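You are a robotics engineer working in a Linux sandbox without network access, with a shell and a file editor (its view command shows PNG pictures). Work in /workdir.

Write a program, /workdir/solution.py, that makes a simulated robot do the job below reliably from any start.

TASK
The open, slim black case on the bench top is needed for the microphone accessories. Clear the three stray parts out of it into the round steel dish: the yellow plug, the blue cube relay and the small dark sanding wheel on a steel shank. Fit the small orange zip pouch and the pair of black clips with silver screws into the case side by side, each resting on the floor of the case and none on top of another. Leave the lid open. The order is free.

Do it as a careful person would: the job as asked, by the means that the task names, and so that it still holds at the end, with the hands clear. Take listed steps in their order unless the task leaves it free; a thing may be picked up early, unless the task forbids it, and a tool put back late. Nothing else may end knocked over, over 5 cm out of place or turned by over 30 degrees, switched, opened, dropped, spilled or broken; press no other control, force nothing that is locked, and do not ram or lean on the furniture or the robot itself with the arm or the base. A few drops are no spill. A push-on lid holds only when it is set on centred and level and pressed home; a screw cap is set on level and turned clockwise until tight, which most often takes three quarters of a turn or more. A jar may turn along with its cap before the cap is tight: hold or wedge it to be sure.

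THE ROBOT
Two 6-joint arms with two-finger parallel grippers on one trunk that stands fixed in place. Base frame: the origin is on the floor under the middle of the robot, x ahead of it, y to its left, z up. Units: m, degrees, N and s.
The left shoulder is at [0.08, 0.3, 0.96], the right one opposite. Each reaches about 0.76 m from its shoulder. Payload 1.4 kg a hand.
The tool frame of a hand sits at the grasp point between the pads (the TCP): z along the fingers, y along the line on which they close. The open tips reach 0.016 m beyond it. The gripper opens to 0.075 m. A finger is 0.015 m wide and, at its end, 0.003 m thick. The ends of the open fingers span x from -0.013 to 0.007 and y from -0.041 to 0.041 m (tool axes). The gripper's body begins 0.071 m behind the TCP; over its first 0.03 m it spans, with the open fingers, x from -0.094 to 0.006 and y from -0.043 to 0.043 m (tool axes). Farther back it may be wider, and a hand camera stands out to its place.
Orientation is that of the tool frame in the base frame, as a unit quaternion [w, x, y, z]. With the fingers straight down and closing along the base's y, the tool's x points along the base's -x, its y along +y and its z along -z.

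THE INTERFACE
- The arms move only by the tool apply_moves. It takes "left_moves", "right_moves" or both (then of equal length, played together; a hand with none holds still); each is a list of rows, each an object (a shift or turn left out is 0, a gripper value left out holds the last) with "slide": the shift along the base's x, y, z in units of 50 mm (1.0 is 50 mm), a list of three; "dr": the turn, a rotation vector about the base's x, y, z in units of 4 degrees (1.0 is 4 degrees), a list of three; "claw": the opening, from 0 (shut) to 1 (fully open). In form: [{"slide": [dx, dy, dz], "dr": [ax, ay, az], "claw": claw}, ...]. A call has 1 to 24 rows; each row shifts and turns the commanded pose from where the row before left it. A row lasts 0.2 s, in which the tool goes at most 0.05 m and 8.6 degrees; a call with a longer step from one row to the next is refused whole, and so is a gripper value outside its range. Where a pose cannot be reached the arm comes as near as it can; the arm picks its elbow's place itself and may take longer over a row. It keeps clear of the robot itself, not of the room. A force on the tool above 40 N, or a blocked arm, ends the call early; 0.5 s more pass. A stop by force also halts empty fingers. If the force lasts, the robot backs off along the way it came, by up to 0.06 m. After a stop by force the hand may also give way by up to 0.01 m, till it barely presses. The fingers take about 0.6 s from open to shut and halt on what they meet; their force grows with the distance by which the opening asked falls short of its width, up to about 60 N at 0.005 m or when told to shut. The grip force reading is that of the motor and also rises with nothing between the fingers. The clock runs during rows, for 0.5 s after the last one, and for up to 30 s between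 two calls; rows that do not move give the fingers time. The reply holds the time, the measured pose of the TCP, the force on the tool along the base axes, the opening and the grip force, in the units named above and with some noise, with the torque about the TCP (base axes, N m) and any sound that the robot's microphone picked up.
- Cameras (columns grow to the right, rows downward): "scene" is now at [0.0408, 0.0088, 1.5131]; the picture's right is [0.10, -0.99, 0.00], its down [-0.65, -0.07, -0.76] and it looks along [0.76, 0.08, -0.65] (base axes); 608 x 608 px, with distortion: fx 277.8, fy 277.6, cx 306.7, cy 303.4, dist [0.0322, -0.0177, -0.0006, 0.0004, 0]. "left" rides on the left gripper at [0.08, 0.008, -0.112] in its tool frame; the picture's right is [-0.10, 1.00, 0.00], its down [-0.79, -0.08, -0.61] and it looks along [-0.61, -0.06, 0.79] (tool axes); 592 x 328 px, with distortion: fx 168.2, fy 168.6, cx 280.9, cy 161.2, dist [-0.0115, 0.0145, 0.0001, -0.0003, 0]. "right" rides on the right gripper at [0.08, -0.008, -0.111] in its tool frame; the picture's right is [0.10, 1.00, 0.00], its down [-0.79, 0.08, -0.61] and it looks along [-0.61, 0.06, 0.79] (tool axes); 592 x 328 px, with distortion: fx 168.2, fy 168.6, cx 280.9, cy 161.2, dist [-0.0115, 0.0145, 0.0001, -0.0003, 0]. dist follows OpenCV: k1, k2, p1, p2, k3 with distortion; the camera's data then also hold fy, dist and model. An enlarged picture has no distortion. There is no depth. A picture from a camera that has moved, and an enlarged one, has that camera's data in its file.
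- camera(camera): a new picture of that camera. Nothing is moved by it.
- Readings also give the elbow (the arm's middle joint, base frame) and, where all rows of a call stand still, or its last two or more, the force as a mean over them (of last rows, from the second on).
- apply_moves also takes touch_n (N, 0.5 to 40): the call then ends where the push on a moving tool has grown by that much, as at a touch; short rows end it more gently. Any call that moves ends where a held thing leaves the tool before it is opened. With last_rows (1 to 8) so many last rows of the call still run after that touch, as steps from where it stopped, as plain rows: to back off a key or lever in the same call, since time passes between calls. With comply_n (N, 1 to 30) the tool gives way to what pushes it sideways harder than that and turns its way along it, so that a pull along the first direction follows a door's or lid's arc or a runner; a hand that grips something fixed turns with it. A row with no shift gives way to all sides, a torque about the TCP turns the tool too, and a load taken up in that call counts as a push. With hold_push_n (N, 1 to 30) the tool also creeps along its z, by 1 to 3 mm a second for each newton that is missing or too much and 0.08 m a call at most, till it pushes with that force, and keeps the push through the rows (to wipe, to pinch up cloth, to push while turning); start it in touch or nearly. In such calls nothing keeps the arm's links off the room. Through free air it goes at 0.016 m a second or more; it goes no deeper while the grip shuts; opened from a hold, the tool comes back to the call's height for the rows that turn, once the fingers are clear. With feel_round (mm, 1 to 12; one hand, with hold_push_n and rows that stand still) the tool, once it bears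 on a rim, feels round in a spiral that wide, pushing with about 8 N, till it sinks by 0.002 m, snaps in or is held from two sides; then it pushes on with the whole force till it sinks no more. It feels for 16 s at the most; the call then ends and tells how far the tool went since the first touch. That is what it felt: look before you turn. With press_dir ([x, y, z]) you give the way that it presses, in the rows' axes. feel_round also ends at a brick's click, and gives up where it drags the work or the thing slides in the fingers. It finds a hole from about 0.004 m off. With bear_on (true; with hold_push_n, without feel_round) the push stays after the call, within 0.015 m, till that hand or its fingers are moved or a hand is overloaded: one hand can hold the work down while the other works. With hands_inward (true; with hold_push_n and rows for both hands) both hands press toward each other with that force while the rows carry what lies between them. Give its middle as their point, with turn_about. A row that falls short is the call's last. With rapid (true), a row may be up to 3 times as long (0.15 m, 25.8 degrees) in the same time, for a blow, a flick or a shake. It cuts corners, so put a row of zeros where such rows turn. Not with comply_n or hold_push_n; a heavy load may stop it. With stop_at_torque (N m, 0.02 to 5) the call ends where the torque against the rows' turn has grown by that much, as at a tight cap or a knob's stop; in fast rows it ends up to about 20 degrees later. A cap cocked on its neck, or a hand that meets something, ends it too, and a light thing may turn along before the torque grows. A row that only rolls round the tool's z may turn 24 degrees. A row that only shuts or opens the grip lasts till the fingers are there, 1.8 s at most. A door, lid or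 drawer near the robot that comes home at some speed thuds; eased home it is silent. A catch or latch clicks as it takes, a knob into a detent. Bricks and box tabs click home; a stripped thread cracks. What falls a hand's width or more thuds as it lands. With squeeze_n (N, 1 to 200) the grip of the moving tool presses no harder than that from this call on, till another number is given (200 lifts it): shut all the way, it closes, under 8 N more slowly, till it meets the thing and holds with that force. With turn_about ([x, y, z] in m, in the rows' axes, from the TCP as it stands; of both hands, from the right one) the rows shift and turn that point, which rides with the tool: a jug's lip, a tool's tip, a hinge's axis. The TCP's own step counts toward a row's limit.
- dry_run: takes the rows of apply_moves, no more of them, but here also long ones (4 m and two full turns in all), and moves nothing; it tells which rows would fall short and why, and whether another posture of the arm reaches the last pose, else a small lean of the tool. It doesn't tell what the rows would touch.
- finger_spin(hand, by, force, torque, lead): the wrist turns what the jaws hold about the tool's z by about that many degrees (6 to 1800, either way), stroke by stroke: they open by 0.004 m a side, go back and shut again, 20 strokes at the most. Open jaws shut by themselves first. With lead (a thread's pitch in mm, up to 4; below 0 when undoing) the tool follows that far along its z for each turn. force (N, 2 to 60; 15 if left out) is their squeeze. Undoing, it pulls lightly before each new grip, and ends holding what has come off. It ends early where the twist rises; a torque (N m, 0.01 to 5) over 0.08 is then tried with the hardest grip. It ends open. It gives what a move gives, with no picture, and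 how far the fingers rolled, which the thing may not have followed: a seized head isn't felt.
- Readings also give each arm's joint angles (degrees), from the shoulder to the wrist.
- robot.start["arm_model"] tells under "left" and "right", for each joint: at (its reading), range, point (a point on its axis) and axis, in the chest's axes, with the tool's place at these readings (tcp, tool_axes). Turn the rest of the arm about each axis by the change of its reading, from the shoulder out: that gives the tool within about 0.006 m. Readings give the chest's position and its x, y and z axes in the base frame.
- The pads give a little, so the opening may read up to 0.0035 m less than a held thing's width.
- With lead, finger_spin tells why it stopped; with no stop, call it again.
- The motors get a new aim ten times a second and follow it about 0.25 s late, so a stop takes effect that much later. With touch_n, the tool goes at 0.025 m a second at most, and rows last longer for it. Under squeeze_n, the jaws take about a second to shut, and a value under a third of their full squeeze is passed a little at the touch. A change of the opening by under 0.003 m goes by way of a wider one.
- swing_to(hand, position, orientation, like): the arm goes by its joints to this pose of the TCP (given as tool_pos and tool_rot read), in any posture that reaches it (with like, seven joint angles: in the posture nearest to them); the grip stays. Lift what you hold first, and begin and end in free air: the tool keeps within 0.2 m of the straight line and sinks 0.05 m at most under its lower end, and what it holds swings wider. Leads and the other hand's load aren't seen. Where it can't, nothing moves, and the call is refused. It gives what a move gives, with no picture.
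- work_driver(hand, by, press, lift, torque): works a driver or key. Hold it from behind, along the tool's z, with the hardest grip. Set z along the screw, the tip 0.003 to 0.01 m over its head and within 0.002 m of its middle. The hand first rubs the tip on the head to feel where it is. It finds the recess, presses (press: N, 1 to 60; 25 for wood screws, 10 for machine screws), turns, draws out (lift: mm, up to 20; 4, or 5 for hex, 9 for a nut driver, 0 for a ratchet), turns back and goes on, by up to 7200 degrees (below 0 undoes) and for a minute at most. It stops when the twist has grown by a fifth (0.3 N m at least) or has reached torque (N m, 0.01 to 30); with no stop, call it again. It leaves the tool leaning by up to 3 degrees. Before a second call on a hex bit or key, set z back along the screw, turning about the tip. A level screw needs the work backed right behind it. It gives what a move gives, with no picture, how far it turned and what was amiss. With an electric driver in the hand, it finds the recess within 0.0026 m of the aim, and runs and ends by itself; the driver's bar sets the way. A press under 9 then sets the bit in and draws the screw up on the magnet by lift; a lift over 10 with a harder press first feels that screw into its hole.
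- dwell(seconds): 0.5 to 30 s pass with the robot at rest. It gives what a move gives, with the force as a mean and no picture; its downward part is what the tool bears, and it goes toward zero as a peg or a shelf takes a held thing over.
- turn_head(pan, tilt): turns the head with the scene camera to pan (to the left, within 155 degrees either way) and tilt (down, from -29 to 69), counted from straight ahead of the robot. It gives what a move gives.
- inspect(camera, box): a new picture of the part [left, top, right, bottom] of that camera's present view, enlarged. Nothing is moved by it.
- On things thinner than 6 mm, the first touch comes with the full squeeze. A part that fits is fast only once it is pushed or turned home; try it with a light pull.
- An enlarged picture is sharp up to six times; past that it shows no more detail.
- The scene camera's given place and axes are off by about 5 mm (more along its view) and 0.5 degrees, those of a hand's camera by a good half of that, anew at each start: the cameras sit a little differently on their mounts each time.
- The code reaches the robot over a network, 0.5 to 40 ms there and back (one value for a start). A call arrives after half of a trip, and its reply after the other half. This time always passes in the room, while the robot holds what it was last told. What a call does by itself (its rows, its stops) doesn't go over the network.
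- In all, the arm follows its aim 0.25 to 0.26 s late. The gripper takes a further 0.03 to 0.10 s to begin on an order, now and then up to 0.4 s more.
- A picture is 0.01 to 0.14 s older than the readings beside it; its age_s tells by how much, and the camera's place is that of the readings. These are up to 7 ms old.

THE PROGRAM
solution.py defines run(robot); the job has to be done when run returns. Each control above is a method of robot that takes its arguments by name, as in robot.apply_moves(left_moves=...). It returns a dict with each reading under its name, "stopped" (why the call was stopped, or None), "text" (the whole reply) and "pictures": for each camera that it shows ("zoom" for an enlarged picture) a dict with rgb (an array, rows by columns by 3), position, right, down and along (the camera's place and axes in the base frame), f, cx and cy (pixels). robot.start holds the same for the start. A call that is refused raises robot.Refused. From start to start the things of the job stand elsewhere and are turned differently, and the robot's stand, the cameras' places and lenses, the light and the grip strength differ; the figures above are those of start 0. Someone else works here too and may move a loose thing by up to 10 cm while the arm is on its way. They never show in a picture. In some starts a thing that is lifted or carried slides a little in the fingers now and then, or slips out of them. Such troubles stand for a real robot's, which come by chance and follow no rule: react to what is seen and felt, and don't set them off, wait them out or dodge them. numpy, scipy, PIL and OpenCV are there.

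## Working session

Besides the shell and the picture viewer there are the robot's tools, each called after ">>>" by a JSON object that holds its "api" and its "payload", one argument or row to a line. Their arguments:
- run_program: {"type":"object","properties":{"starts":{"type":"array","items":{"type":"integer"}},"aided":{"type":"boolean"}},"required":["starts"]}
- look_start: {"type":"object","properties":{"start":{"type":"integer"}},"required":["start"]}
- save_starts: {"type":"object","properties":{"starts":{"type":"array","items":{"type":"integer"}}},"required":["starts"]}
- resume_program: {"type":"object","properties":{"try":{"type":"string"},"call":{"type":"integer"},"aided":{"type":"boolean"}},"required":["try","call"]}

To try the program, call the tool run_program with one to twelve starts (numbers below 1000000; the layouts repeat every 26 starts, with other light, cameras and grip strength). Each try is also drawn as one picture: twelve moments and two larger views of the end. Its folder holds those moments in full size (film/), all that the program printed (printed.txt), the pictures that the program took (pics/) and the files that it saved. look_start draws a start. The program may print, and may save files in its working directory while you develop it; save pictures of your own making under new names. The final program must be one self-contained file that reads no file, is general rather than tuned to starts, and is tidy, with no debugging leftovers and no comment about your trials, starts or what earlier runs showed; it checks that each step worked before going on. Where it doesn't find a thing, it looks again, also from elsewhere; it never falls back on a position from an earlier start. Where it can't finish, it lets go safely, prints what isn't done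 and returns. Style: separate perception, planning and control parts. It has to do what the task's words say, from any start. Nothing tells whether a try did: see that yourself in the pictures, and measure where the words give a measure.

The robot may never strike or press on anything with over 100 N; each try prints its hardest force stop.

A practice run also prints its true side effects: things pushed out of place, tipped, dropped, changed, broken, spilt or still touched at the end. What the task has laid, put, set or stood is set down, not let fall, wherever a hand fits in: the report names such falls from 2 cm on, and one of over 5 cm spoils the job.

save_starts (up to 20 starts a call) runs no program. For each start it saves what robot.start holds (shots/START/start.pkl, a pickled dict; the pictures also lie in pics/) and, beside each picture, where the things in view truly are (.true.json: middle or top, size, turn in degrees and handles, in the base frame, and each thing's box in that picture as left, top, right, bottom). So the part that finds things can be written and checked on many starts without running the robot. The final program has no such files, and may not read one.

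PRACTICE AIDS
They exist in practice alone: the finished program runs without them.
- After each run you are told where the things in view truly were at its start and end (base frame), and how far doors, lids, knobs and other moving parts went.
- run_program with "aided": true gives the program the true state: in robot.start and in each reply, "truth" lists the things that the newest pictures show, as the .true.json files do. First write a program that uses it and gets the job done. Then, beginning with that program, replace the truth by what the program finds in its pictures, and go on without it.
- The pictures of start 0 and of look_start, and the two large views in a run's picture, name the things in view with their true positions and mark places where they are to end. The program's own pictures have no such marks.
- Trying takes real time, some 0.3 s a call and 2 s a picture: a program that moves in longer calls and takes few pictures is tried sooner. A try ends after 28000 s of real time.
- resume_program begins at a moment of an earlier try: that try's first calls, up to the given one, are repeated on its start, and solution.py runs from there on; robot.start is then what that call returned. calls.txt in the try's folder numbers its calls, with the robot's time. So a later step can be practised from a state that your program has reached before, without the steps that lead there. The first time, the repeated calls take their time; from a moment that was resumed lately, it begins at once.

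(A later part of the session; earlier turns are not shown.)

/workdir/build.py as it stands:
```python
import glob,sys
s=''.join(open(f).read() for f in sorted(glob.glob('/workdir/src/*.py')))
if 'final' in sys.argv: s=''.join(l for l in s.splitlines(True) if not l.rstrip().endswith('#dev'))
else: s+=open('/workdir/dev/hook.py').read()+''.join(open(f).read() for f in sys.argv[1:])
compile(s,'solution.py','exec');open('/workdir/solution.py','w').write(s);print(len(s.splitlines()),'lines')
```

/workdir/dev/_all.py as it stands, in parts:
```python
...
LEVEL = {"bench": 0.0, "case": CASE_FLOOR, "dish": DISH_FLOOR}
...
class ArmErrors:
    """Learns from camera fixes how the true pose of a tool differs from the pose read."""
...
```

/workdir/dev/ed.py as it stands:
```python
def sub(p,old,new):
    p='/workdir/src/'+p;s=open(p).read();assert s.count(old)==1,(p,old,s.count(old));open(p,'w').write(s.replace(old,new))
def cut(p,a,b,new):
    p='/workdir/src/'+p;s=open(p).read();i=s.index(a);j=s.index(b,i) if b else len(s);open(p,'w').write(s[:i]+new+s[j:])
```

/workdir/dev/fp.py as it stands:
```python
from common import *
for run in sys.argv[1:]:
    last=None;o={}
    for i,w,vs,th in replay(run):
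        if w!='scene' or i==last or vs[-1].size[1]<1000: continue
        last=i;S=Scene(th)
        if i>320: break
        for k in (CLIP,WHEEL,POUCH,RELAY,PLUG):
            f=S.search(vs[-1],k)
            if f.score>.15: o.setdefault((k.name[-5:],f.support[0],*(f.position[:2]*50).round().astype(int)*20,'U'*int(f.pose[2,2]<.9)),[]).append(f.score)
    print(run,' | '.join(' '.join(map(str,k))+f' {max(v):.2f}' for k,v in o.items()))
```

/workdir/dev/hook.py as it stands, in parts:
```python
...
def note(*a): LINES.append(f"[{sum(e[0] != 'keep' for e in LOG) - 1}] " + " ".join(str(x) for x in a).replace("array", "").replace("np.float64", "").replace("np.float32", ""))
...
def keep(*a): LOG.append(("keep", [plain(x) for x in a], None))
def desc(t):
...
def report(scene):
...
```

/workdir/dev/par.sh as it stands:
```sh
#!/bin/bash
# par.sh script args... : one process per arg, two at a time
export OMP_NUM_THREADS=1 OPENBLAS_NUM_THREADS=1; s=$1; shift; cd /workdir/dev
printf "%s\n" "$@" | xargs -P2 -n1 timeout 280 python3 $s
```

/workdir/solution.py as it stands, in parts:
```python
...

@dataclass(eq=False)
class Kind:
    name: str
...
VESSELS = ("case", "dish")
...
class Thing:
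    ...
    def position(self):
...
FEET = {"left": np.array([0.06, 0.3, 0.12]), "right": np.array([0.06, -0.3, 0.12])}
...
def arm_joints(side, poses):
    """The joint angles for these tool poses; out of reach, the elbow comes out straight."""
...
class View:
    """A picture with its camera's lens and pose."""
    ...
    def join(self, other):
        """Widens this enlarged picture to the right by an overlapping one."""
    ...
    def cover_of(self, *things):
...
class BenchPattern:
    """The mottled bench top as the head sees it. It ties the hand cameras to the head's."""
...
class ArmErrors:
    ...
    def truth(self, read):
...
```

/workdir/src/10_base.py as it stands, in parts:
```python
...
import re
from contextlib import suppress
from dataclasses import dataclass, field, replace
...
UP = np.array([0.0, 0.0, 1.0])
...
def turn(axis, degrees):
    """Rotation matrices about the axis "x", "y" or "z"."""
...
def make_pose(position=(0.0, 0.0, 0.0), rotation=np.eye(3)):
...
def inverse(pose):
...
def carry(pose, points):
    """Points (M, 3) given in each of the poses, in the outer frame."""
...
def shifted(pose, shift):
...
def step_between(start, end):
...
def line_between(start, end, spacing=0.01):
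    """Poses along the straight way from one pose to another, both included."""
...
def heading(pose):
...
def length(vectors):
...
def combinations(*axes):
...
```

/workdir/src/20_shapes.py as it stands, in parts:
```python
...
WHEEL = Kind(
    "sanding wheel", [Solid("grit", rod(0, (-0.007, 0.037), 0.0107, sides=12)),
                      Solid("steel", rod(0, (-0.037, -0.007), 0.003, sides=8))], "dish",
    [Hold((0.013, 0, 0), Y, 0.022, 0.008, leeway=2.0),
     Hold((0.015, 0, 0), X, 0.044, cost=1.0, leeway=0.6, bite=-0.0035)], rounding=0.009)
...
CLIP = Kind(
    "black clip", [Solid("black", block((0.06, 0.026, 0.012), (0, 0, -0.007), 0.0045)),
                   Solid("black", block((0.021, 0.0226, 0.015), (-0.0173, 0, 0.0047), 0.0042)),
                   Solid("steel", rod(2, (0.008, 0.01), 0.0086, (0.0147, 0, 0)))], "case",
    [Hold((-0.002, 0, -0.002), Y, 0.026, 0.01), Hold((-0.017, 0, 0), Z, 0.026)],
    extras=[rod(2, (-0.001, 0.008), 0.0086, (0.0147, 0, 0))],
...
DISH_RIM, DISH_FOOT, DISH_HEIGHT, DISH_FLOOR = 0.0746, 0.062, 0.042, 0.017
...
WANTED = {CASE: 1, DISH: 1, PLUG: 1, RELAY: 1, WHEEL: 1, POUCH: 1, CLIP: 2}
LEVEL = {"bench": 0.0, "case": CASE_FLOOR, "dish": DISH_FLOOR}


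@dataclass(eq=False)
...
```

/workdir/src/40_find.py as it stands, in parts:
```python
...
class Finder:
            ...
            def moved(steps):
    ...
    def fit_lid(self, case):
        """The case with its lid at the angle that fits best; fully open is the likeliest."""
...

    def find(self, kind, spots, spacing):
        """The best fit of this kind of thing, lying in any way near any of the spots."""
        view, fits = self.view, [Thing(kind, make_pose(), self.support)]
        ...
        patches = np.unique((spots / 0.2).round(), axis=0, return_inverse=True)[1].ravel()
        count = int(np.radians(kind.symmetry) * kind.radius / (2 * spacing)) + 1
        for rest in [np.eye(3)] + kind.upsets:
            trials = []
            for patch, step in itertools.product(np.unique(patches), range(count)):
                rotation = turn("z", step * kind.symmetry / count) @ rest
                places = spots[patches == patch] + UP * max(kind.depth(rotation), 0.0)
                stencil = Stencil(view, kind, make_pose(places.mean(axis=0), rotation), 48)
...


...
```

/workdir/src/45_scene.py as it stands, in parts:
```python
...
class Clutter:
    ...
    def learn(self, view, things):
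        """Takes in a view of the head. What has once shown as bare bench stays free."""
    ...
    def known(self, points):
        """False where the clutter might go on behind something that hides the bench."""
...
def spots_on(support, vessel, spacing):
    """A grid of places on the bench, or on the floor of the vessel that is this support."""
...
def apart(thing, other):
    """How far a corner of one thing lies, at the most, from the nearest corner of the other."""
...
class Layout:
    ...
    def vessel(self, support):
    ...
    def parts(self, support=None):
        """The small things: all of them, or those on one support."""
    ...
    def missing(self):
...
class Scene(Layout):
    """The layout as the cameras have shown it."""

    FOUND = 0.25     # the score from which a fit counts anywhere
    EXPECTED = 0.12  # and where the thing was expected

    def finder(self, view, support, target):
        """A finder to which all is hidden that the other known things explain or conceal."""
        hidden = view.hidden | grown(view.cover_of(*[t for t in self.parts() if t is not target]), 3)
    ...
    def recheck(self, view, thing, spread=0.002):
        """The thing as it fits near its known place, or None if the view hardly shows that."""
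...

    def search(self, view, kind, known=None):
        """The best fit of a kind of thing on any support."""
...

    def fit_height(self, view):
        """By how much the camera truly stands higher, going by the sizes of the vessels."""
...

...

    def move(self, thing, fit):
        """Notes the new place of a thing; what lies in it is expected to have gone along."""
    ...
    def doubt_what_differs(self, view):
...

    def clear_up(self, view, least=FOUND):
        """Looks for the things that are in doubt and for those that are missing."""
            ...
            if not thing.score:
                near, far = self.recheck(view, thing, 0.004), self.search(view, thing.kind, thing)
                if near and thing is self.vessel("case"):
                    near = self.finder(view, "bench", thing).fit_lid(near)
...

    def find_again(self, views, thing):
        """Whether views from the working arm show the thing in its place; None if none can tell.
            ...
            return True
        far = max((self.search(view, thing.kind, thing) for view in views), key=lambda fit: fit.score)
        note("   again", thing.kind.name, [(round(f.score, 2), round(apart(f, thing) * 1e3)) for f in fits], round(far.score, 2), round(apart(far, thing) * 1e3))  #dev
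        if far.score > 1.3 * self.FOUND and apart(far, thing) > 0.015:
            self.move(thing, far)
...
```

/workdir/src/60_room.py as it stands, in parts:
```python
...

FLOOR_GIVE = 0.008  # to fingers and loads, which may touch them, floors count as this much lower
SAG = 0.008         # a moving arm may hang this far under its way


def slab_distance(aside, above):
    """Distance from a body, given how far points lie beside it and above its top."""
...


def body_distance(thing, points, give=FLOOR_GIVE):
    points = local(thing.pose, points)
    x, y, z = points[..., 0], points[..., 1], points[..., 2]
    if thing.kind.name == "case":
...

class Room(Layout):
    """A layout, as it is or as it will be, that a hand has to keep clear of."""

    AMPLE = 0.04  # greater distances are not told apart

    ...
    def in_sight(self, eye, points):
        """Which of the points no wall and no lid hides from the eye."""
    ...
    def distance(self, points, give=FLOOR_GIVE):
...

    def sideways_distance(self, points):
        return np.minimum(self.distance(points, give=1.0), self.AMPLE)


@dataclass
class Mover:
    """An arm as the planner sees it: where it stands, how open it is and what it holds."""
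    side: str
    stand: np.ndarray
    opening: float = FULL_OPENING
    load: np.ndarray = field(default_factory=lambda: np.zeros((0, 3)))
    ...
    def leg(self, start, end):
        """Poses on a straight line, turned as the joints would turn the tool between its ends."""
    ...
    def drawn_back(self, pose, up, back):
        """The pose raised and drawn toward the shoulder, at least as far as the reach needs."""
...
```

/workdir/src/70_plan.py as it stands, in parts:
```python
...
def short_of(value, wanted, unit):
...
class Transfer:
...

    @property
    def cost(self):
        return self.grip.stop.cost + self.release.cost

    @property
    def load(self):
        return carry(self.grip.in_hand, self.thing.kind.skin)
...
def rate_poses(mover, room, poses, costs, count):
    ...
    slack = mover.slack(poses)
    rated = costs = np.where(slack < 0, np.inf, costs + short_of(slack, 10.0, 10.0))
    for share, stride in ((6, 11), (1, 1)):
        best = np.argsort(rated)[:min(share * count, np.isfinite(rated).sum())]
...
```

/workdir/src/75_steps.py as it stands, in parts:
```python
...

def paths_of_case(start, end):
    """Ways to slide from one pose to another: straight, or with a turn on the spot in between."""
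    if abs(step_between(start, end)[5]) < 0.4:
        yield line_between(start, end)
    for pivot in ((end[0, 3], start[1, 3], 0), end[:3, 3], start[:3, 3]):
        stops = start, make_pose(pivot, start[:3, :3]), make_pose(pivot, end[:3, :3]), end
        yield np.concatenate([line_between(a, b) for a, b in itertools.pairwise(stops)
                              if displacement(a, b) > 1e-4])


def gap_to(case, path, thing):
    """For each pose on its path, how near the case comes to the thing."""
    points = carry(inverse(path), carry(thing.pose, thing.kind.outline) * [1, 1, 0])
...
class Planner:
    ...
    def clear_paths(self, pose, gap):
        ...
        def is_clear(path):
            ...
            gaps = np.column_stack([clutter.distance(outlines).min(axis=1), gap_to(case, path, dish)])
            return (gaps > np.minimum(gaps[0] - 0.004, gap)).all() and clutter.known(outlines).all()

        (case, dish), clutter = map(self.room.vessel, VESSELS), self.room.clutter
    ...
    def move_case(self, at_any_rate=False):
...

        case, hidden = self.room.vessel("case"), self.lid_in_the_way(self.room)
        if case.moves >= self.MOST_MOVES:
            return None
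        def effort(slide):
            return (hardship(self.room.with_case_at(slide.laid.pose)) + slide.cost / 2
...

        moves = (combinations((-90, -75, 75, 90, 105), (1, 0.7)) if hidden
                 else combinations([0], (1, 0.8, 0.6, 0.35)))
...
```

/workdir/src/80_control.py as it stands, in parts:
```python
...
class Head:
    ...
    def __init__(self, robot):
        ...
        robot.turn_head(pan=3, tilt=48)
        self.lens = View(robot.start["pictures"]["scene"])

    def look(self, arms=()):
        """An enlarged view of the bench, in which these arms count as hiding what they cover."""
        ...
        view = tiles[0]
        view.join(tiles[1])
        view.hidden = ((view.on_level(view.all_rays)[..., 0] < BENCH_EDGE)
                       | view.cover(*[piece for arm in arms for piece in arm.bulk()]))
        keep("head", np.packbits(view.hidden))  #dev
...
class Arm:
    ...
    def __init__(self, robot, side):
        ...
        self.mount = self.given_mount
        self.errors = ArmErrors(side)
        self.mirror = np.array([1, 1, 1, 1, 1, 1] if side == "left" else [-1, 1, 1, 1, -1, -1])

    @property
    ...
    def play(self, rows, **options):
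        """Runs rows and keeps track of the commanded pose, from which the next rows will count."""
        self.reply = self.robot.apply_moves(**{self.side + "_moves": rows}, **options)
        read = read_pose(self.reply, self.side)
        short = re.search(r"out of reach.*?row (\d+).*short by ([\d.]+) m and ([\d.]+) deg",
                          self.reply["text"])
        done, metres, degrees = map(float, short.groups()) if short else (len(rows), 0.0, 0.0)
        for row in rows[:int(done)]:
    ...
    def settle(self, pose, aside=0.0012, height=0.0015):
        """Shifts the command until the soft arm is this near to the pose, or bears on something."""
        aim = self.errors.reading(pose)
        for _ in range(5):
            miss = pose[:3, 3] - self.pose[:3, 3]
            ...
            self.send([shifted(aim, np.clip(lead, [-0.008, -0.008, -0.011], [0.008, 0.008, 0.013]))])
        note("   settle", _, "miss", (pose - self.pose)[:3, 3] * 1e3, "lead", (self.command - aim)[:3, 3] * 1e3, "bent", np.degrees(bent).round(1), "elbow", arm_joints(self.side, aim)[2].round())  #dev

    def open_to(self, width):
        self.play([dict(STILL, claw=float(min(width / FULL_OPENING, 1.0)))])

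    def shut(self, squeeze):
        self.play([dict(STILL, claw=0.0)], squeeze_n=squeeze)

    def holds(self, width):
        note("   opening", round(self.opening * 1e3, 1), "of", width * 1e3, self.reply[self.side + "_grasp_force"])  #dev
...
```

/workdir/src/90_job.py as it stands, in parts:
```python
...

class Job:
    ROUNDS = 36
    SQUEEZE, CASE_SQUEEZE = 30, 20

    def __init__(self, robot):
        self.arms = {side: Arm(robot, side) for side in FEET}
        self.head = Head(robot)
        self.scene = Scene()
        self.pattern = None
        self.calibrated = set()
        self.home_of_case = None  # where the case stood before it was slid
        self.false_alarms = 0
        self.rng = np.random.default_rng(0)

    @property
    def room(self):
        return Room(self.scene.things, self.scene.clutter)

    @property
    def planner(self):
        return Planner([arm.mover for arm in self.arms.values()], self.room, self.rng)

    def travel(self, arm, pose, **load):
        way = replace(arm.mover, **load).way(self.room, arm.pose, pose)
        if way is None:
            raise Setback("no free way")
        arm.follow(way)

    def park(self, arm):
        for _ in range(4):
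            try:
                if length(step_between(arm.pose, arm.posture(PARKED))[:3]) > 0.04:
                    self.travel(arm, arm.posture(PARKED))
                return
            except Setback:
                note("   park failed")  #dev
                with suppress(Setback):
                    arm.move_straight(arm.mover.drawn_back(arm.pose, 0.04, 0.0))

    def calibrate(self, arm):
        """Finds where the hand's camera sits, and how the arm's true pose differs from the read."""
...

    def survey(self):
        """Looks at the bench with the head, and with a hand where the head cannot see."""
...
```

```bash
cd /workdir/dev && cat > e.py <<'E'
from ed import *
# planner
cut('75_steps.py','def paths_of_case','def gap_to','''def paths_of_case(start, end):
    """Ways to slide from one pose to another: straight, or with a turn on the spot in between."""
    if abs(step_between(start, end)[5]) < 0.4:
        yield line_between(start, end)
    front, back = sorted((start[:3, 3], end[:3, 3]), key=lambda position: position[0])
    for pivot in ((front[0], back[1], 0), front, back):
        stops = start, make_pose(pivot, start[:3, :3]), make_pose(pivot, end[:3, :3]), end
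        yield np.concatenate([line_between(a, b) for a, b in itertools.pairwise(stops)
                              if displacement(a, b) > 1e-4])


''')
sub('75_steps.py','''            return (gaps > np.minimum(gaps[0] - 0.004, gap)).all() and clutter.known(outlines).all()
''','''            return ((gaps > np.minimum(gaps[0] - 0.004, gap)).all()
                    and (gap == 0 or clutter.known(outlines).all()))
''')
sub('75_steps.py','''        case, hidden = self.room.vessel("case"), self.lid_in_the_way(self.room)
        if case.moves >= self.MOST_MOVES:
            return None
        def effort(slide):''','''        def effort(slide):''')
sub('75_steps.py','''        moves = (combinations((-90''','''        case, hidden = self.room.vessel("case"), self.lid_in_the_way(self.room)
        if case.moves >= self.MOST_MOVES:
            return None
        moves = (combinations((-90''')
sub('60_room.py','''class Room(Layout):
    """A layout, as it is or as it will be, that a hand has to keep clear of."""

''','''@dataclass
class Room(Layout):
    """A layout, as it is or as it will be, that a hand has to keep clear of."""
    mishaps: list = field(default_factory=list)  # poses of the tool in which a step has failed

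''')
sub('60_room.py','''    def sideways_distance(self, points):
        return np.minimum(self.distance(points, give=1.0), self.AMPLE)
''','''    def sideways_distance(self, points):
        return np.minimum(self.distance(points, give=1.0), self.AMPLE)

    def mishaps_near(self, poses):
        return sum((np.abs(poses - pose) < [0.2, 0.2, 0.2, 0.012]).all(axis=(1, 2))
                   for pose in self.mishaps)
''')
sub('70_plan.py','''    rated = costs = np.where(slack < 0, np.inf, costs + short_of(slack, 10.0, 10.0))
''','''    costs = costs + short_of(slack, 10.0, 10.0) + 2.0 * room.mishaps_near(poses)
    rated = costs = np.where(slack < 0, np.inf, costs)
''')
# finder: limited searches
sub('40_find.py','''    def find(self, kind, spots, spacing):
        """The best fit of this kind of thing, lying in any way near any of the spots."""''','''    def find(self, kind, spots, headings, spacing):
        """The best fit of this kind of thing near any of the spots, within a range of headings."""''')
sub('40_find.py','''        count = int(np.radians(kind.symmetry) * kind.radius / (2 * spacing)) + 1
''','''        count = int(np.radians(np.ptp(headings)) * kind.radius / (2 * spacing)) + 1
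        yaws = np.linspace(*headings, count, endpoint=False)
''')
sub('40_find.py','''            for patch, step in itertools.product(np.unique(patches), range(count)):
                rotation = turn("z", step * kind.symmetry / count) @ rest
''','''            for patch, yaw in itertools.product(np.unique(patches), yaws):
                rotation = turn("z", yaw) @ rest
''')
cut('45_scene.py','    def search(self','    def fit_height','''    def search(self, view, kind, known=None, nearby=False):
        """The best fit of a kind of thing on any support, if `nearby` only around the known one."""
        fits = [Thing(kind, make_pose())]
        spacing = 0.008 if kind.name == "case" else 0.003
        headings = (0, kind.symmetry)
        if nearby and kind.name == "case":
            headings = heading(known.pose) + np.array([-40, 40])
        for support in ["bench"] + [name for name in VESSELS if kind.goal and self.vessel(name)]:
            spots = spots_on(support, self.vessel(support), spacing)
            if nearby:
                spots = spots[length(spots - known.position) < self.NEARBY]
            finder = self.finder(view, support, known)
            fit = finder.find(kind, spots, headings, spacing)
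            fit.score *= self.MIRRORED if support == "dish" else 1.0
            if fit.score > 0 and finder.in_sight(fit) > 0.55:
                fits.append(finder.fit_lid(fit) if kind.name == "case" else fit)
        return max(fits, key=lambda fit: fit.score)

''')
sub('45_scene.py','''    EXPECTED = 0.12  # and where the thing was expected
''','''    EXPECTED = 0.12  # and where the thing was expected
    MIRRORED = 0.75  # a find in the dish counts for less, as it may be a reflection
    NEARBY = 0.13    # so far someone may have moved a thing
''')
sub('45_scene.py','''                near, far = self.recheck(view, thing, 0.004), self.search(view, thing.kind, thing)
''','''                near = self.recheck(view, thing, 0.004)
                far = self.search(view, thing.kind, thing, nearby=True)
                if far.score < 1.5 * least:
                    far = self.search(view, thing.kind, thing)
''')
sub('45_scene.py','''        far = max((self.search(view, thing.kind, thing) for view in views), key=lambda fit: fit.score)
''','''        far = max((self.search(view, thing.kind, thing, nearby=True) for view in views),
                  key=lambda fit: fit.score)
''')
# control
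sub('80_control.py','''        self.lens = View(robot.start["pictures"]["scene"])
''','''        self.lens = View(robot.start["pictures"]["scene"])
        self.lift = 0.0  # so much higher over the bench does it stand than it is said to
''')
sub('80_control.py','''        view.join(tiles[1])
''','''        view.join(tiles[1])
        view.pose = shifted(view.pose, self.lift * UP)
''')
sub('80_control.py','''    @property
    def opening(self):''','''    @property
    def aim(self):
        return self.errors.truth(self.command)

    @property
    def opening(self):''')
sub('80_control.py','''        """Shifts the command until the soft arm is this near to the pose, or bears on something."""
''','''        """Shifts the command until the soft arm is this near to the pose, or bears on something.
        Returns how far from the pose it has come to rest."""
''')
sub('80_control.py','''arm_joints(self.side, aim)[2].round())  #dev
''','''arm_joints(self.side, aim)[2].round())  #dev
        return length(pose[:3, 3] - self.pose[:3, 3])
''')
sub('80_control.py','''        self.reply = self.robot.apply_moves(**{self.side + "_moves": rows}, **options)
''','''        try:
            self.reply = self.robot.apply_moves(**{self.side + "_moves": rows}, **options)
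        except self.robot.Refused as refusal:
            raise Setback(f"a move of the {self.side} arm was refused") from refusal
''')
cut('90_job.py','class Job:','    def calibrate','''class Job:
    ROUNDS = 36
    SQUEEZE = 30

    def __init__(self, robot):
        self.arms = {side: Arm(robot, side) for side in FEET}
        self.head = Head(robot)
        self.scene = Scene()
        self.pattern = None
        self.calibrated = set()
        self.home_of_case = None  # where the case stood before it was slid
        self.mishaps = []
        self.false_alarms = 0
        self.rng = np.random.default_rng(0)

    @property
    def room(self):
        return Room(self.scene.things, self.scene.clutter, self.mishaps)

    @property
    def planner(self):
        return Planner([arm.mover for arm in self.arms.values()], self.room, self.pattern.view.eye,
                       self.rng)

    def travel(self, arm, pose, **load):
        way = replace(arm.mover, **load).way(self.room, arm.aim, pose)
        if way is None:
            raise Setback("no free way")
        arm.follow(way)

    def park(self, arm):
        for _ in range(4):
            try:
                if length(step_between(arm.pose, arm.posture(PARKED))[:3]) > 0.04:
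                    self.travel(arm, arm.posture(PARKED))
                return
            except Setback:
                note("   park failed")  #dev
                with suppress(Setback):
                    arm.move_straight(arm.mover.drawn_back(arm.pose, 0.04, 0.0))

''')
cut('90_job.py','    def survey',None,'''    def calibrate_head(self):
        view, scene = self.head.look(), Scene()
        scene.clear_up(view)
        self.head.lift = scene.fit_height(view)
        note("LIFT", self.head.lift * 1e3)  #dev

    def survey(self):
        """Looks at the bench with the head, and with a hand where the head cannot see."""
        view, scene = self.head.look(), self.scene
        scene.doubt_what_differs(view)
        scene.clear_up(view)
        if all(map(scene.vessel, VESSELS)):
            scene.clutter.learn(view, scene.things)
        self.pattern = BenchPattern(view, view.cover_of(*scene.things))
        report(scene)  #dev
        self.look_from_elsewhere(view)
        report(scene)  #dev

    def look_from_elsewhere(self, head_view):
        scene, arm = self.scene, self.arms["left"]
        unseen = np.vstack([spots_on(name, scene.vessel(name), 0.015) for name in VESSELS]) + 0.008 * UP
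        unseen = unseen[~self.room.in_sight(head_view.eye, unseen)]
        for _ in range(3):
            doubted = [carry(t.pose, t.kind.skin) + 0.003 * UP for t in scene.parts() if not t.score]
            targets = np.vstack(doubted + [unseen if scene.missing() else unseen[:0]])
            if not len(targets):
                break
            if arm.side not in self.calibrated:
                self.calibrate(arm)
            for pose, shown in plan_look(arm.mover, self.room, arm.mount, targets, self.rng):
                with suppress(Setback):
                    self.travel(arm, pose)
                    note("LOOK", shown.mean().round(2), pose[:3, 3] * 1e3)  #dev
                    scene.clear_up(arm.look_closer(arm.look(self.pattern), targets[shown]))
                    break

    def glance(self, arm, target, load=()):
        """Makes sure from above the target that neither it nor anything near it has moved."""
        views = [arm.look(self.pattern, load), self.head.look([arm])]
        keep("check", target, *self.scene.things)  #dev
        for thing in self.scene.things:
            near = thing.support == "bench" and length(thing.position - arm.pose[:3, 3]) < 0.3
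            if thing is target or near:
                before = thing.pose
                in_place = self.scene.find_again(views, thing)
                if thing.pose is not before:
                    raise Setback(f"the {thing.kind.name} has moved")
                if thing is target and thing.kind.goal and in_place is False and not self.false_alarms:
                    self.false_alarms += 1
                    thing.score = 0.0
                    raise Setback(f"the {thing.kind.name} is not to be seen")
        self.false_alarms = 0

    def grasp(self, arm, plan):
        stop, thing = plan.grip.stop, plan.thing
        arm.open_to(stop.opening)
        with self.noting_mishaps(stop):
            self.travel(arm, stop.above_empty)
            arm.settle(stop.above_empty, 0.003, 0.01)
        self.glance(arm, thing)
        seen, thing.score = thing.score, 0.0
        try:
            with self.noting_mishaps(stop):
                arm.move_straight(stop.pose)
                if arm.settle(stop.pose) > 0.009:
                    raise Setback(f"the fingers do not get to the {thing.kind.name}")
                arm.shut(self.SQUEEZE)
                if not arm.holds(plan.grip.hold.width):
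                    if thing.kind.goal and not seen:
                        self.scene.things.remove(thing)
                    raise Setback(f"the fingers have missed the {thing.kind.name}")
        except Setback:
            self.let_go(arm, stop)
            raise

    @contextmanager
    def noting_mishaps(self, stop):
        try:
            yield
        except Setback:
            self.mishaps.append(stop.pose)
            raise

    def let_go(self, arm, stop):
        for _ in range(3):
            if arm.opening < stop.opening - 0.004:
                with suppress(Setback):
                    arm.open_to(stop.opening)
        with suppress(Setback):
            arm.move_straight(make_pose((arm.pose + stop.above_empty - stop.pose)[:3, 3], arm.aim[:3, :3]))

    def slide_case(self, arm, plan):
        case, held = plan.thing, inverse(plan.thing.pose) @ plan.grip.stop.pose
        self.grasp(arm, plan)
        if self.home_of_case is None:
            self.home_of_case = case.pose
        arm.robot.camera(camera="scene")  #dev
        with suppress(Setback), self.noting_mishaps(plan.grip.stop):
            arm.follow(np.concatenate([line_between(*pair, 0.006)[1:]
                                       for pair in itertools.pairwise(plan.path @ held)]), stride=1)
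            arm.settle(plan.release.pose, 0.01, 0.003)
        arm.robot.camera(camera="scene")  #dev
        slid = arm.pose @ inverse(held)
        self.scene.move(case, replace(plan.laid, pose=make_pose(slid[:3, 3] * [1, 1, 0],
                                                                turn("z", heading(slid)))))
        self.let_go(arm, plan.release)

    def lay_down(self, arm, plan):
        stop = plan.release
        with self.noting_mishaps(stop):
            self.travel(arm, stop.above_full, load=plan.load)
            arm.settle(stop.above_full, 0.003, 0.01)
        self.glance(arm, self.scene.vessel(plan.laid.support), [plan.load])
        with self.noting_mishaps(stop):
            arm.move_straight(stop.pose)
            if arm.settle(shifted(stop.pose, -0.002 * UP), 0.003) > 0.015:
                arm.move_straight(stop.above_full)
                raise Setback(f"the {plan.thing.kind.name} does not get down")

    def lower_on_the_spot(self, arm, load):
        poses = shifted(arm.pose, -np.outer(np.arange(0, 0.4, 0.002), UP))
        free = self.room.distance(carry(poses, load), give=0.0).min(axis=1) > 0
        with suppress(Setback):
            arm.move_straight(poses[np.argmin(free)])

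    def carry_over(self, arm, plan):
        self.grasp(arm, plan)
        self.scene.things.remove(plan.thing)
        holding = partial(arm.holds, plan.grip.hold.width)
        with suppress(Setback):
            arm.move_straight(plan.grip.stop.above_full)
        for attempt in range(4):
            if not holding():
                raise Setback(f"the {plan.thing.kind.name} has slipped")
            if attempt:
                plan = self.planner.another_release(plan)
            with suppress(Setback):
                self.lay_down(arm, plan)
                if holding():
                    self.scene.things.append(plan.laid)
                break
        else:
            self.lower_on_the_spot(arm, plan.load)
        self.let_go(arm, plan.release)

    def next_transfer(self):
        """The next transfer, planned for an arm that has been calibrated, or None."""
        while all(map(self.scene.vessel, VESSELS)):
            plan = self.planner.next_transfer(self.home_of_case)
            if plan is None or plan.side in self.calibrated:
                return plan
            self.park(self.arms["left"])
            self.calibrate(self.arms[plan.side])
        return None

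    def what_is_undone(self):
        room, case = self.room, self.scene.vessel("case")
        for kind in room.missing():
            yield f"the {kind.name} was not found"
        for thing in room.parts():
            if not lies_well(room, thing):
                yield f"the {thing.kind.name} does not lie on the floor of the {thing.kind.goal}"
            elif not thing.score:
                yield f"the {thing.kind.name} was laid in the {thing.kind.goal} but cannot be seen there"
        if self.home_of_case is not None and displacement(case.pose, self.home_of_case) > 0.05:
            yield "the case is not back in its place"
        if case and case.kind.lid_angle < 80:
            yield "the lid is not fully open"

    def run(self):
        for arm in self.arms.values():
            with suppress(Setback):
                arm.follow(arm.mover.leg(arm.pose, arm.posture(PARKED)))
        self.calibrate_head()
        self.survey()
        for plan in itertools.islice(iter(self.next_transfer, None), self.ROUNDS):
            note("PLAN", desc(plan))  #dev
            arm = self.arms[plan.side]
            for other in self.arms.values():
                if other is not arm:
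                    self.park(other)
            with suppress(Setback):
                (self.carry_over if plan.thing.kind.goal else self.slide_case)(arm, plan)
            self.park(arm)
            self.survey()
        for arm in self.arms.values():
            self.park(arm)
        undone = "; ".join(self.what_is_undone())
        print(f"Not done: {undone}." if undone else "The job is done.")


def run(robot):
    Job(robot).run()
''')
sub('10_base.py','from contextlib import suppress','from contextlib import contextmanager, suppress')
sub('70_plan.py','''@dataclass
class Transfer:''','''@dataclass(eq=False)
class Transfer:''')
E
python3 e.py
cat >> hook.py <<'E'
def _setback(self, *a): Exception.__init__(self, *a); note("SETBACK", *a)
Setback.__init__ = _setback
E
cd .. && python3 build.py && python3 -m pyflakes solution.py; cd dev; ./par.sh fp.py 010_start1 010_start6
```

```text
2237 lines
010_start1  clip c 640 120 U 0.27 | wheel d 580 -100  0.16 | wheel d 580 -160  0.17 |  clip c 640 140 U 0.19 | wheel d 580 -140  0.21
010_start6  clip c 660 140 U 0.23 | wheel b 440 -340  0.21 |  clip c 680 140 U 0.24 | wheel b 460 -340  0.22 |  clip c 540 140 U 0.23
python3.13: No module named pyflakes
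```

```bash
cd /workdir/dev && cat > e.py <<'E'
from ed import *
sub('90_job.py','''            if arm.opening < stop.opening - 0.004:
                with suppress(Setback):
                    arm.open_to(stop.opening)
''','''            if arm.squeezing:
                with suppress(Setback):
                    arm.open_to(max(stop.opening, arm.opening + 0.008))
''')
sub('80_control.py','''1.0)))])

    def shut(self, squeeze):
''','''1.0)))])
        self.squeezing = False

    def shut(self, squeeze):
        self.squeezing = True
''')
sub('80_control.py','''        self.errors = ArmErrors(side)
''','''        self.errors = ArmErrors(side)
        self.squeezing = False
''')
s=open('../src/60_room.py').read()
i,j=s.index('def slab_distance'),s.index('@dataclass\nclass Room')
blk=s[i:j];s=s[:i]+s[j:]
s=s.replace('''FLOOR_GIVE = 0.008  # to fingers and loads, which may touch them, floors count as this much lower
SAG = 0.008         # a moving''','''SAG = 0.008  # a moving''')
open('../src/60_room.py','w').write(s)
k=blk.index('def body_distance')
open('../src/10_base.py','a').write(blk[:k])
open('../src/20_shapes.py','a').write(blk[k:].replace('''give=FLOOR_GIVE):
''','''give=FLOOR_GIVE):
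    """Signed distance of points from a thing."""
'''))
sub('20_shapes.py','''"dish": DISH_FLOOR}
''','''"dish": DISH_FLOOR}
FLOOR_GIVE = 0.008  # to fingers and loads, which may touch them, floors count as this much lower
''')
E
python3 e.py; tail -5 ../src/20_shapes.py | cat -A | tail -4
cat > fp2.py <<'E'
from cl3 import *
def pen(S,f,ex=None): return min(body_distance(o,carry(f.pose,f.kind.skin),.008).min() for o in S.things if o is not ex)*1e3
for v,S in views():
    o=f'true {min(pen(S,t,t) for t in S.parts()):.1f} '
    for k in (CLIP,WHEEL):
        f=S.search(v,k);o+=f'| {k.name[-5:]} {f.support} {(f.position[:2]*1e3).round()} {f.score:.2f} pen {pen(S,f):.1f} '
    print(o)
E
timeout 280 python3 fp2.py
```

```text
                  for centre, half, edge in thing.kind.boxes]$
    return np.min(pieces, axis=0)$
$
$
true 6.7 |  clip case [645. 129.] 0.18 pen 2.9 | wheel dish [ 586. -149.] 0.20 pen -1.8 
true 3.6 |  clip case [660.  90.] 0.21 pen 0.4 | wheel dish [610. -93.] 0.18 pen -1.8 
true 6.8 |  clip case [664. 131.] 0.21 pen -2.4 | wheel bench [ 451. -335.] 0.21 pen 212.5 
true 3.3 |  clip case [650.  98.] 0.21 pen -9.2 | wheel dish [ 578. -128.] 0.17 pen -3.9 
true 8.4 |  clip case [679.  89.] 0.24 pen -1.3 | wheel dish [611. -98.] 0.17 pen 2.5 
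true 8.4 |  clip case [686.  93.] 0.23 pen -2.4 | wheel dish [ 579. -136.] 0.16 pen 2.3 
true 8.4 |  clip case [663. 142.] 0.14 pen -6.6 | wheel bench [ 451. -325.] 0.22 pen 172.5 
true 8.4 |  clip case [603. 217.] 0.14 pen -0.6 | wheel dish [636. -57.] 0.17 pen -0.4 
true 5.7 |  clip dish [ 556. -187.] 0.12 pen -4.6 | wheel dish [ 602. -117.] 0.17 pen 1.4 
true 8.4 |  clip dish [ 504. -185.] 0.11 pen -3.3 | wheel case [772. 114.] 0.15 pen 1.1 
true 8.4 |  clip case [666.  86.] 0.25 pen -3.8 | wheel dish [ 600. -101.] 0.19 pen -0.2 
true 8.4 |  clip case [677. 141.] 0.21 pen -1.0 | wheel bench [ 451. -348.] 0.22 pen 231.0 
```

```bash
cd /workdir/dev && cat > e.py <<'E'
from ed import *
cut('45_scene.py','    def clear_up','    def find_again','''    def best_near(self, views, thing):
        fits = [(fit, view) for view in views if (fit := self.recheck(view, thing, 0.004))]
        fit, view = max(fits, key=lambda each: each[0].score, default=(None, None))
        if fit and thing is self.vessel("case"):
            return self.finder(view, "bench", thing).fit_lid(fit)
        return fit

    def best_far(self, views, *what, **where):
        return max((self.search(view, *what, **where) for view in views), key=lambda fit: fit.score)

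    def clear_up(self, views, least):
        """Looks for the things that are in doubt and for those that are missing."""
        for thing in self.things:
            if not thing.score:
                near = self.best_near(views, thing)
                far = self.best_far(views, thing.kind, thing, nearby=True)
                if max(far.score, near.score if near else 0) < self.SURE:
                    far = self.best_far(views, thing.kind, thing)
                note("   clear", thing.kind.name, near and round(near.score, 2), round(far.score, 2), far.support, (far.position - thing.position)[:2] * 1e3)  #dev
                if apart(far, thing) < 0.02 and (not near or far.score > near.score):
                    near = far
                if near and near.score > max(self.EXPECTED, 0.65 * far.score):
                    self.move(thing, near)
                elif far.score > (least if near else 1.2 * self.SURE):
                    self.move(thing, far)
        for kind in self.missing():
            fit = self.best_far(views, kind)
            if fit.score > (least if kind.goal else self.FOUND):
                self.things.append(fit)

''')
sub('45_scene.py','''        far = max((self.search(view, thing.kind, thing, nearby=True) for view in views),
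                  key=lambda fit: fit.score)
''','''        far = self.best_far(views, thing.kind, thing, nearby=True)
''')
sub('45_scene.py','far.score > 1.3 * self.FOUND and','far.score > self.SURE and')
sub('45_scene.py','''    FOUND = 0.25     # the score from which a fit counts anywhere
    EXPECTED = 0.12  # and where the thing was expected
''','''    SURE = 0.33      # the score from which a fit counts at once,
    FOUND = 0.25     # from which it counts if no view shows a better one,
    EXPECTED = 0.12  # and from which it counts where the thing was expected
''')
sub('90_job.py','''        scene.clear_up(view)
        self.head.lift''','''        scene.clear_up([view], Scene.SURE)
        self.head.lift''')
cut('90_job.py','    def survey','    def glance','''    def survey(self):
        """Looks at the bench with the head, and with a hand where that leaves a doubt."""
        view, scene = self.head.look(), self.scene
        scene.doubt_what_differs(view)
        scene.clear_up([view], Scene.SURE)
        report(scene)  #dev
        self.pattern = BenchPattern(view, view.cover_of(*scene.things))
        if all(map(scene.vessel, VESSELS)):
            scene.clutter.learn(view, scene.things)
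            scene.clear_up([view, *self.look_from_elsewhere()], Scene.FOUND)
        report(scene)  #dev

    def hiding_places(self):
        """Points within reach at which a missing thing might lie unseen by the head."""
        room = self.room
        spots = np.vstack([spots_on(name, room.vessel(name), 0.03 if name == "bench" else 0.015)
                           for name in LEVEL]) + 0.008 * UP
        spots = spots[(room.distance(spots) > 0.004) & (spots[:, 0] < 0.76)]
        return spots[~room.in_sight(self.pattern.view.eye, spots)]

    def look_from_elsewhere(self):
        """Views from the left hand of the things in doubt and of the places that are hidden."""
        scene, arm, unseen = self.scene, self.arms["left"], self.hiding_places()
        for _ in range(3):
            if not scene.missing() or self.planner.lid_in_the_way(self.room):
                unseen = unseen[:0]
            targets = np.vstack([unseen] + [carry(thing.pose, thing.kind.skin) + 0.003 * UP
                                            for thing in scene.parts() if not thing.score])
            if not len(targets):
                break
            if arm.side not in self.calibrated:
                self.calibrate(arm)
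            for pose, shown in plan_look(arm.mover, self.room, arm.mount, targets, self.rng):
                with suppress(Setback):
                    self.travel(arm, pose)
                    note("LOOK", shown.mean().round(2), pose[:3, 3] * 1e3)  #dev
                    view = arm.look_closer(arm.look(self.pattern), targets[shown])
                    scene.clear_up([view], Scene.SURE)
                    unseen = unseen[~shown[:len(unseen)]]
                    yield view
                    break

''')
E
python3 e.py; cd ..; python3 build.py
```

```text
2261 lines
```

>>> {"api": "run_program", "payload": {
  "starts": [5,7,13,15],
  "aided": true
}}

```text
start 5: the program ran to its end; ended at 463 s after 155 calls; force stops 0; side effects: mic case lid was changed; picture: runs/011_start5/film.png
truly, at the start (base frame, m): steel parts dish middle [0.57, -0.178, 0.861], turned -36.0 degrees; power connector middle [0.697, 0.04, 0.861], turned 93.0 degrees; zip pouch middle [0.501, 0.241, 0.851], turned -28.0 degrees; microphone clip middle [0.528, 0.017, 0.853], turned -165.0 degrees; microphone clip middle [0.513, 0.113, 0.853], turned 168.0 degrees; borescope case right catch middle [0.553, 0.438, 0.873], turned to -0.0 degrees (shut 0.0, open 85.0); microphone case lid middle [0.579, 0.079, 0.929], turned to 100.0 degrees (shut 0.0, open 100.0); borescope case left catch middle [0.553, 0.582, 0.873], turned to -0.0 degrees (shut 0.0, open 85.0); microphone case middle [0.669, 0.083, 0.855], turned 92.0 degrees; parts box middle [0.59, -0.17, 0.615], turned -92.0 degrees; borescope case middle [0.718, 0.51, 0.867], turned -90.0 degrees; tool case middle [0.589, -0.555, 0.655], turned -88.0 degrees; zip pouch middle [0.6, -0.355, 0.54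], turned -90.0 degrees; borescope middle [0.708, 0.512, 0.868], turned -87.0 degrees; tool case middle [0.589, -0.555, 0.615], turned -89.0 degrees; zip pouch middle [0.79, 0.48, 0.866], turned -88.0 degrees
truly, at the end (base frame, m): steel parts dish middle [0.57, -0.178, 0.861], turned -36.0 degrees; zip pouch middle [0.522, 0.279, 0.851], turned 2.0 degrees; microphone clip middle [0.524, 0.348, 0.853], turned 170.0 degrees; microphone clip middle [0.518, 0.41, 0.853], turned -172.0 degrees; borescope case right catch middle [0.553, 0.438, 0.873], turned to -0.0 degrees (shut 0.0, open 85.0); borescope case left catch middle [0.553, 0.582, 0.873], turned to -0.0 degrees (shut 0.0, open 85.0)
truly, parts that move: borescope case right catch turns from 0 (shut) to 85 (open) degrees: -0 at the start, -0 to -0 on the way, -0 at the end; microphone case lid turns from 0 (shut) to 100 (open) degrees: 100 at the start, 68.9 to 100 on the way, 68.9 at the end; borescope case left catch turns from 0 (shut) to 85 (open) degrees: -0 at the start, -0 to -0 on the way, -0 at the end; borescope case lid turns from 0 (shut) to 108 (open) degrees: 108 at the start, 108 to 108 on the way, 108 at the end
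Not done: the yellow plug was not found; the blue relay was not found; the sanding wheel was not found; the orange pouch does not lie on the floor of the case; the black clip does not lie on the floor of the case; the black clip does not lie on the floor of the case; the lid is not fully open.

start 7: the program ran to its end; ended at 316 s after 191 calls; force stops 0; side effects: none; picture: runs/011_start7/film.png
truly, at the start (base frame, m): flap wheel middle [0.64, 0.073, 0.865], turned -90.0 degrees; steel parts dish middle [0.538, -0.138, 0.861], turned -93.0 degrees; relay middle [0.64, 0.14, 0.867], turned -90.0 degrees; power connector middle [0.64, 0.195, 0.861], turned -90.0 degrees; zip pouch middle [0.473, 0.242, 0.851], turned 89.0 degrees; microphone case top [0.665, 0.15, 0.854], turned -91.0 degrees; microphone clip middle [0.534, 0.057, 0.853], turned 120.0 degrees; microphone clip middle [0.496, 0.121, 0.853], turned -8.0 degrees; borescope case right catch middle [0.553, 0.438, 0.873], turned to -0.0 degrees (shut 0.0, open 85.0); microphone case middle [0.665, 0.15, 0.855], turned -91.0 degrees; borescope case left catch middle [0.553, 0.582, 0.873], turned to -0.0 degrees (shut 0.0, open 85.0); parts box middle [0.59, -0.17, 0.615], turned -92.0 degrees; borescope case middle [0.718, 0.51, 0.867], turned -90.0 degrees; microphone case lid middle [0.755, 0.148, 0.929], turned to 100.0 degrees (shut 0.0, open 100.0); tool case middle [0.589, -0.555, 0.655], turned -88.0 degrees; zip pouch middle [0.6, -0.355, 0.54], turned -90.0 degrees
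truly, at the end (base frame, m): flap wheel middle [0.558, -0.176, 0.864], turned -162.0 degrees; steel parts dish middle [0.538, -0.138, 0.861], turned -93.0 degrees; relay middle [0.536, -0.102, 0.867], turned -140.0 degrees; power connector middle [0.567, -0.135, 0.861], turned -137.0 degrees; zip pouch middle [0.666, 0.208, 0.865], turned 82.0 degrees; microphone case top [0.665, 0.15, 0.854], turned -91.0 degrees; microphone clip middle [0.657, 0.124, 0.867], turned -179.0 degrees; microphone clip middle [0.654, 0.067, 0.867], turned -5.0 degrees; borescope case right catch middle [0.553, 0.438, 0.873], turned to -0.0 degrees (shut 0.0, open 85.0); borescope case left catch middle [0.553, 0.582, 0.873], turned to -0.0 degrees (shut 0.0, open 85.0)
truly, parts that move: borescope case right catch turns from 0 (shut) to 85 (open) degrees: -0 at the start, -0 to -0 on the way, -0 at the end; borescope case left catch turns from 0 (shut) to 85 (open) degrees: -0 at the start, -0 to -0 on the way, -0 at the end; microphone case lid turns from 0 (shut) to 100 (open) degrees: 100 at the start, 100 to 100 on the way, 100 at the end; borescope case lid turns from 0 (shut) to 108 (open) degrees: 108 at the start, 108 to 108 on the way, 108 at the end
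The job is done.

start 13: the program ran to its end; ended at 548 s after 302 calls; force stops 0; side effects: none; picture: runs/011_start13/film.png
truly, at the start (base frame, m): flap wheel middle [0.771, 0.208, 0.865], turned -6.0 degrees; steel parts dish middle [0.629, -0.013, 0.861], turned -6.0 degrees; relay middle [0.703, 0.215, 0.867], turned -6.0 degrees; power connector middle [0.649, 0.221, 0.861], turned -6.0 degrees; zip pouch middle [0.503, 0.309, 0.851], turned 78.0 degrees; microphone case top [0.696, 0.241, 0.854], turned -7.0 degrees; microphone clip middle [0.522, 0.118, 0.853], turned 175.0 degrees; microphone clip middle [0.477, 0.198, 0.853], turned 62.0 degrees; borescope case right catch middle [0.553, 0.488, 0.873], turned to -0.0 degrees (shut 0.0, open 85.0); microphone case middle [0.696, 0.241, 0.855], turned -7.0 degrees; microphone case lid middle [0.707, 0.331, 0.929], turned to 100.0 degrees (shut 0.0, open 100.0); tool case middle [0.589, -0.505, 0.655], turned -88.0 degrees; borescope case left catch middle [0.553, 0.632, 0.873], turned to -0.0 degrees (shut 0.0, open 85.0); parts box middle [0.59, -0.12, 0.615], turned -92.0 degrees; tool case middle [0.589, -0.505, 0.615], turned -89.0 degrees; zip pouch middle [0.6, -0.305, 0.54], turned -90.0 degrees
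truly, at the end (base frame, m): flap wheel middle [0.6, -0.033, 0.864], turned -52.0 degrees; steel parts dish middle [0.629, -0.013, 0.861], turned -6.0 degrees; relay middle [0.603, 0.01, 0.867], turned -43.0 degrees; power connector middle [0.65, 0.016, 0.861], turned -2.0 degrees; zip pouch middle [0.734, 0.24, 0.865], turned -8.0 degrees; microphone case top [0.667, 0.244, 0.854], turned -8.0 degrees; microphone clip middle [0.642, 0.265, 0.867], turned 174.0 degrees; microphone clip middle [0.641, 0.225, 0.867], turned -16.0 degrees; borescope case right catch middle [0.553, 0.488, 0.873], turned to -0.0 degrees (shut 0.0, open 85.0); borescope case left catch middle [0.553, 0.632, 0.873], turned to -0.0 degrees (shut 0.0, open 85.0); microphone case lid middle [0.679, 0.333, 0.929], turned to 100.0 degrees (shut 0.0, open 100.0)
truly, parts that move: borescope case right catch turns from 0 (shut) to 85 (open) degrees: -0 at the start, -0 to -0 on the way, -0 at the end; microphone case lid turns from 0 (shut) to 100 (open) degrees: 100 at the start, 100 to 100 on the way, 100 at the end; borescope case left catch turns from 0 (shut) to 85 (open) degrees: -0 at the start, -0 to -0 on the way, -0 at the end; borescope case lid turns from 0 (shut) to 108 (open) degrees: 108 at the start, 108 to 108 on the way, 108 at the end
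The job is done.

start 15: the program ran to its end; ended at 834 s after 420 calls; force stops 0; side effects: none; picture: runs/011_start15/film.png
truly, at the start (base frame, m): flap wheel middle [0.679, 0.244, 0.865], turned 80.0 degrees; steel parts dish middle [0.637, -0.103, 0.861], turned 14.0 degrees; relay middle [0.667, 0.178, 0.867], turned 80.0 degrees; power connector middle [0.658, 0.123, 0.861], turned 80.0 degrees; zip pouch middle [0.505, 0.302, 0.851], turned -104.0 degrees; microphone case top [0.641, 0.172, 0.854], turned 79.0 degrees; microphone clip middle [0.496, 0.08, 0.853], turned -156.0 degrees; microphone clip middle [0.481, 0.188, 0.853], turned 131.0 degrees; microphone case lid middle [0.552, 0.189, 0.929], turned to 100.0 degrees (shut 0.0, open 100.0); borescope case right catch middle [0.553, 0.488, 0.873], turned to -0.0 degrees (shut 0.0, open 85.0); microphone case middle [0.641, 0.172, 0.855], turned 79.0 degrees; tool case middle [0.589, -0.505, 0.655], turned -88.0 degrees; borescope case left catch middle [0.553, 0.632, 0.873], turned to -0.0 degrees (shut 0.0, open 85.0); parts box middle [0.59, -0.12, 0.615], turned -92.0 degrees; tool case middle [0.589, -0.505, 0.615], turned -89.0 degrees; zip pouch middle [0.6, -0.305, 0.54], turned -90.0 degrees
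truly, at the end (base frame, m): flap wheel middle [0.628, -0.136, 0.864], turned -18.0 degrees; steel parts dish middle [0.637, -0.103, 0.861], turned 14.0 degrees; relay middle [0.661, -0.09, 0.867], turned -57.0 degrees; power connector middle [0.62, -0.097, 0.861], turned -57.0 degrees; zip pouch middle [0.622, 0.237, 0.865], turned -102.0 degrees; microphone case top [0.623, 0.171, 0.854], turned 75.0 degrees; microphone clip middle [0.622, 0.159, 0.867], turned -12.0 degrees; microphone clip middle [0.591, 0.113, 0.867], turned -95.0 degrees; borescope case right catch middle [0.553, 0.488, 0.873], turned to -0.0 degrees (shut 0.0, open 85.0); borescope case left catch middle [0.553, 0.632, 0.873], turned to -0.0 degrees (shut 0.0, open 85.0); microphone case lid middle [0.536, 0.195, 0.929], turned to 100.0 degrees (shut 0.0, open 100.0); tool case middle [0.589, -0.505, 0.655], turned -88.0 degrees
truly, parts that move: microphone case lid turns from 0 (shut) to 100 (open) degrees: 100 at the start, 99.6 to 100 on the way, 100 at the end; borescope case right catch turns from 0 (shut) to 85 (open) degrees: -0 at the start, -0 to -0 on the way, -0 at the end; borescope case left catch turns from 0 (shut) to 85 (open) degrees: -0 at the start, -0 to -0 on the way, -0 at the end; borescope case lid turns from 0 (shut) to 108 (open) degrees: 108 at the start, 108 to 108 on the way, 108 at the end
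The job is done.
```

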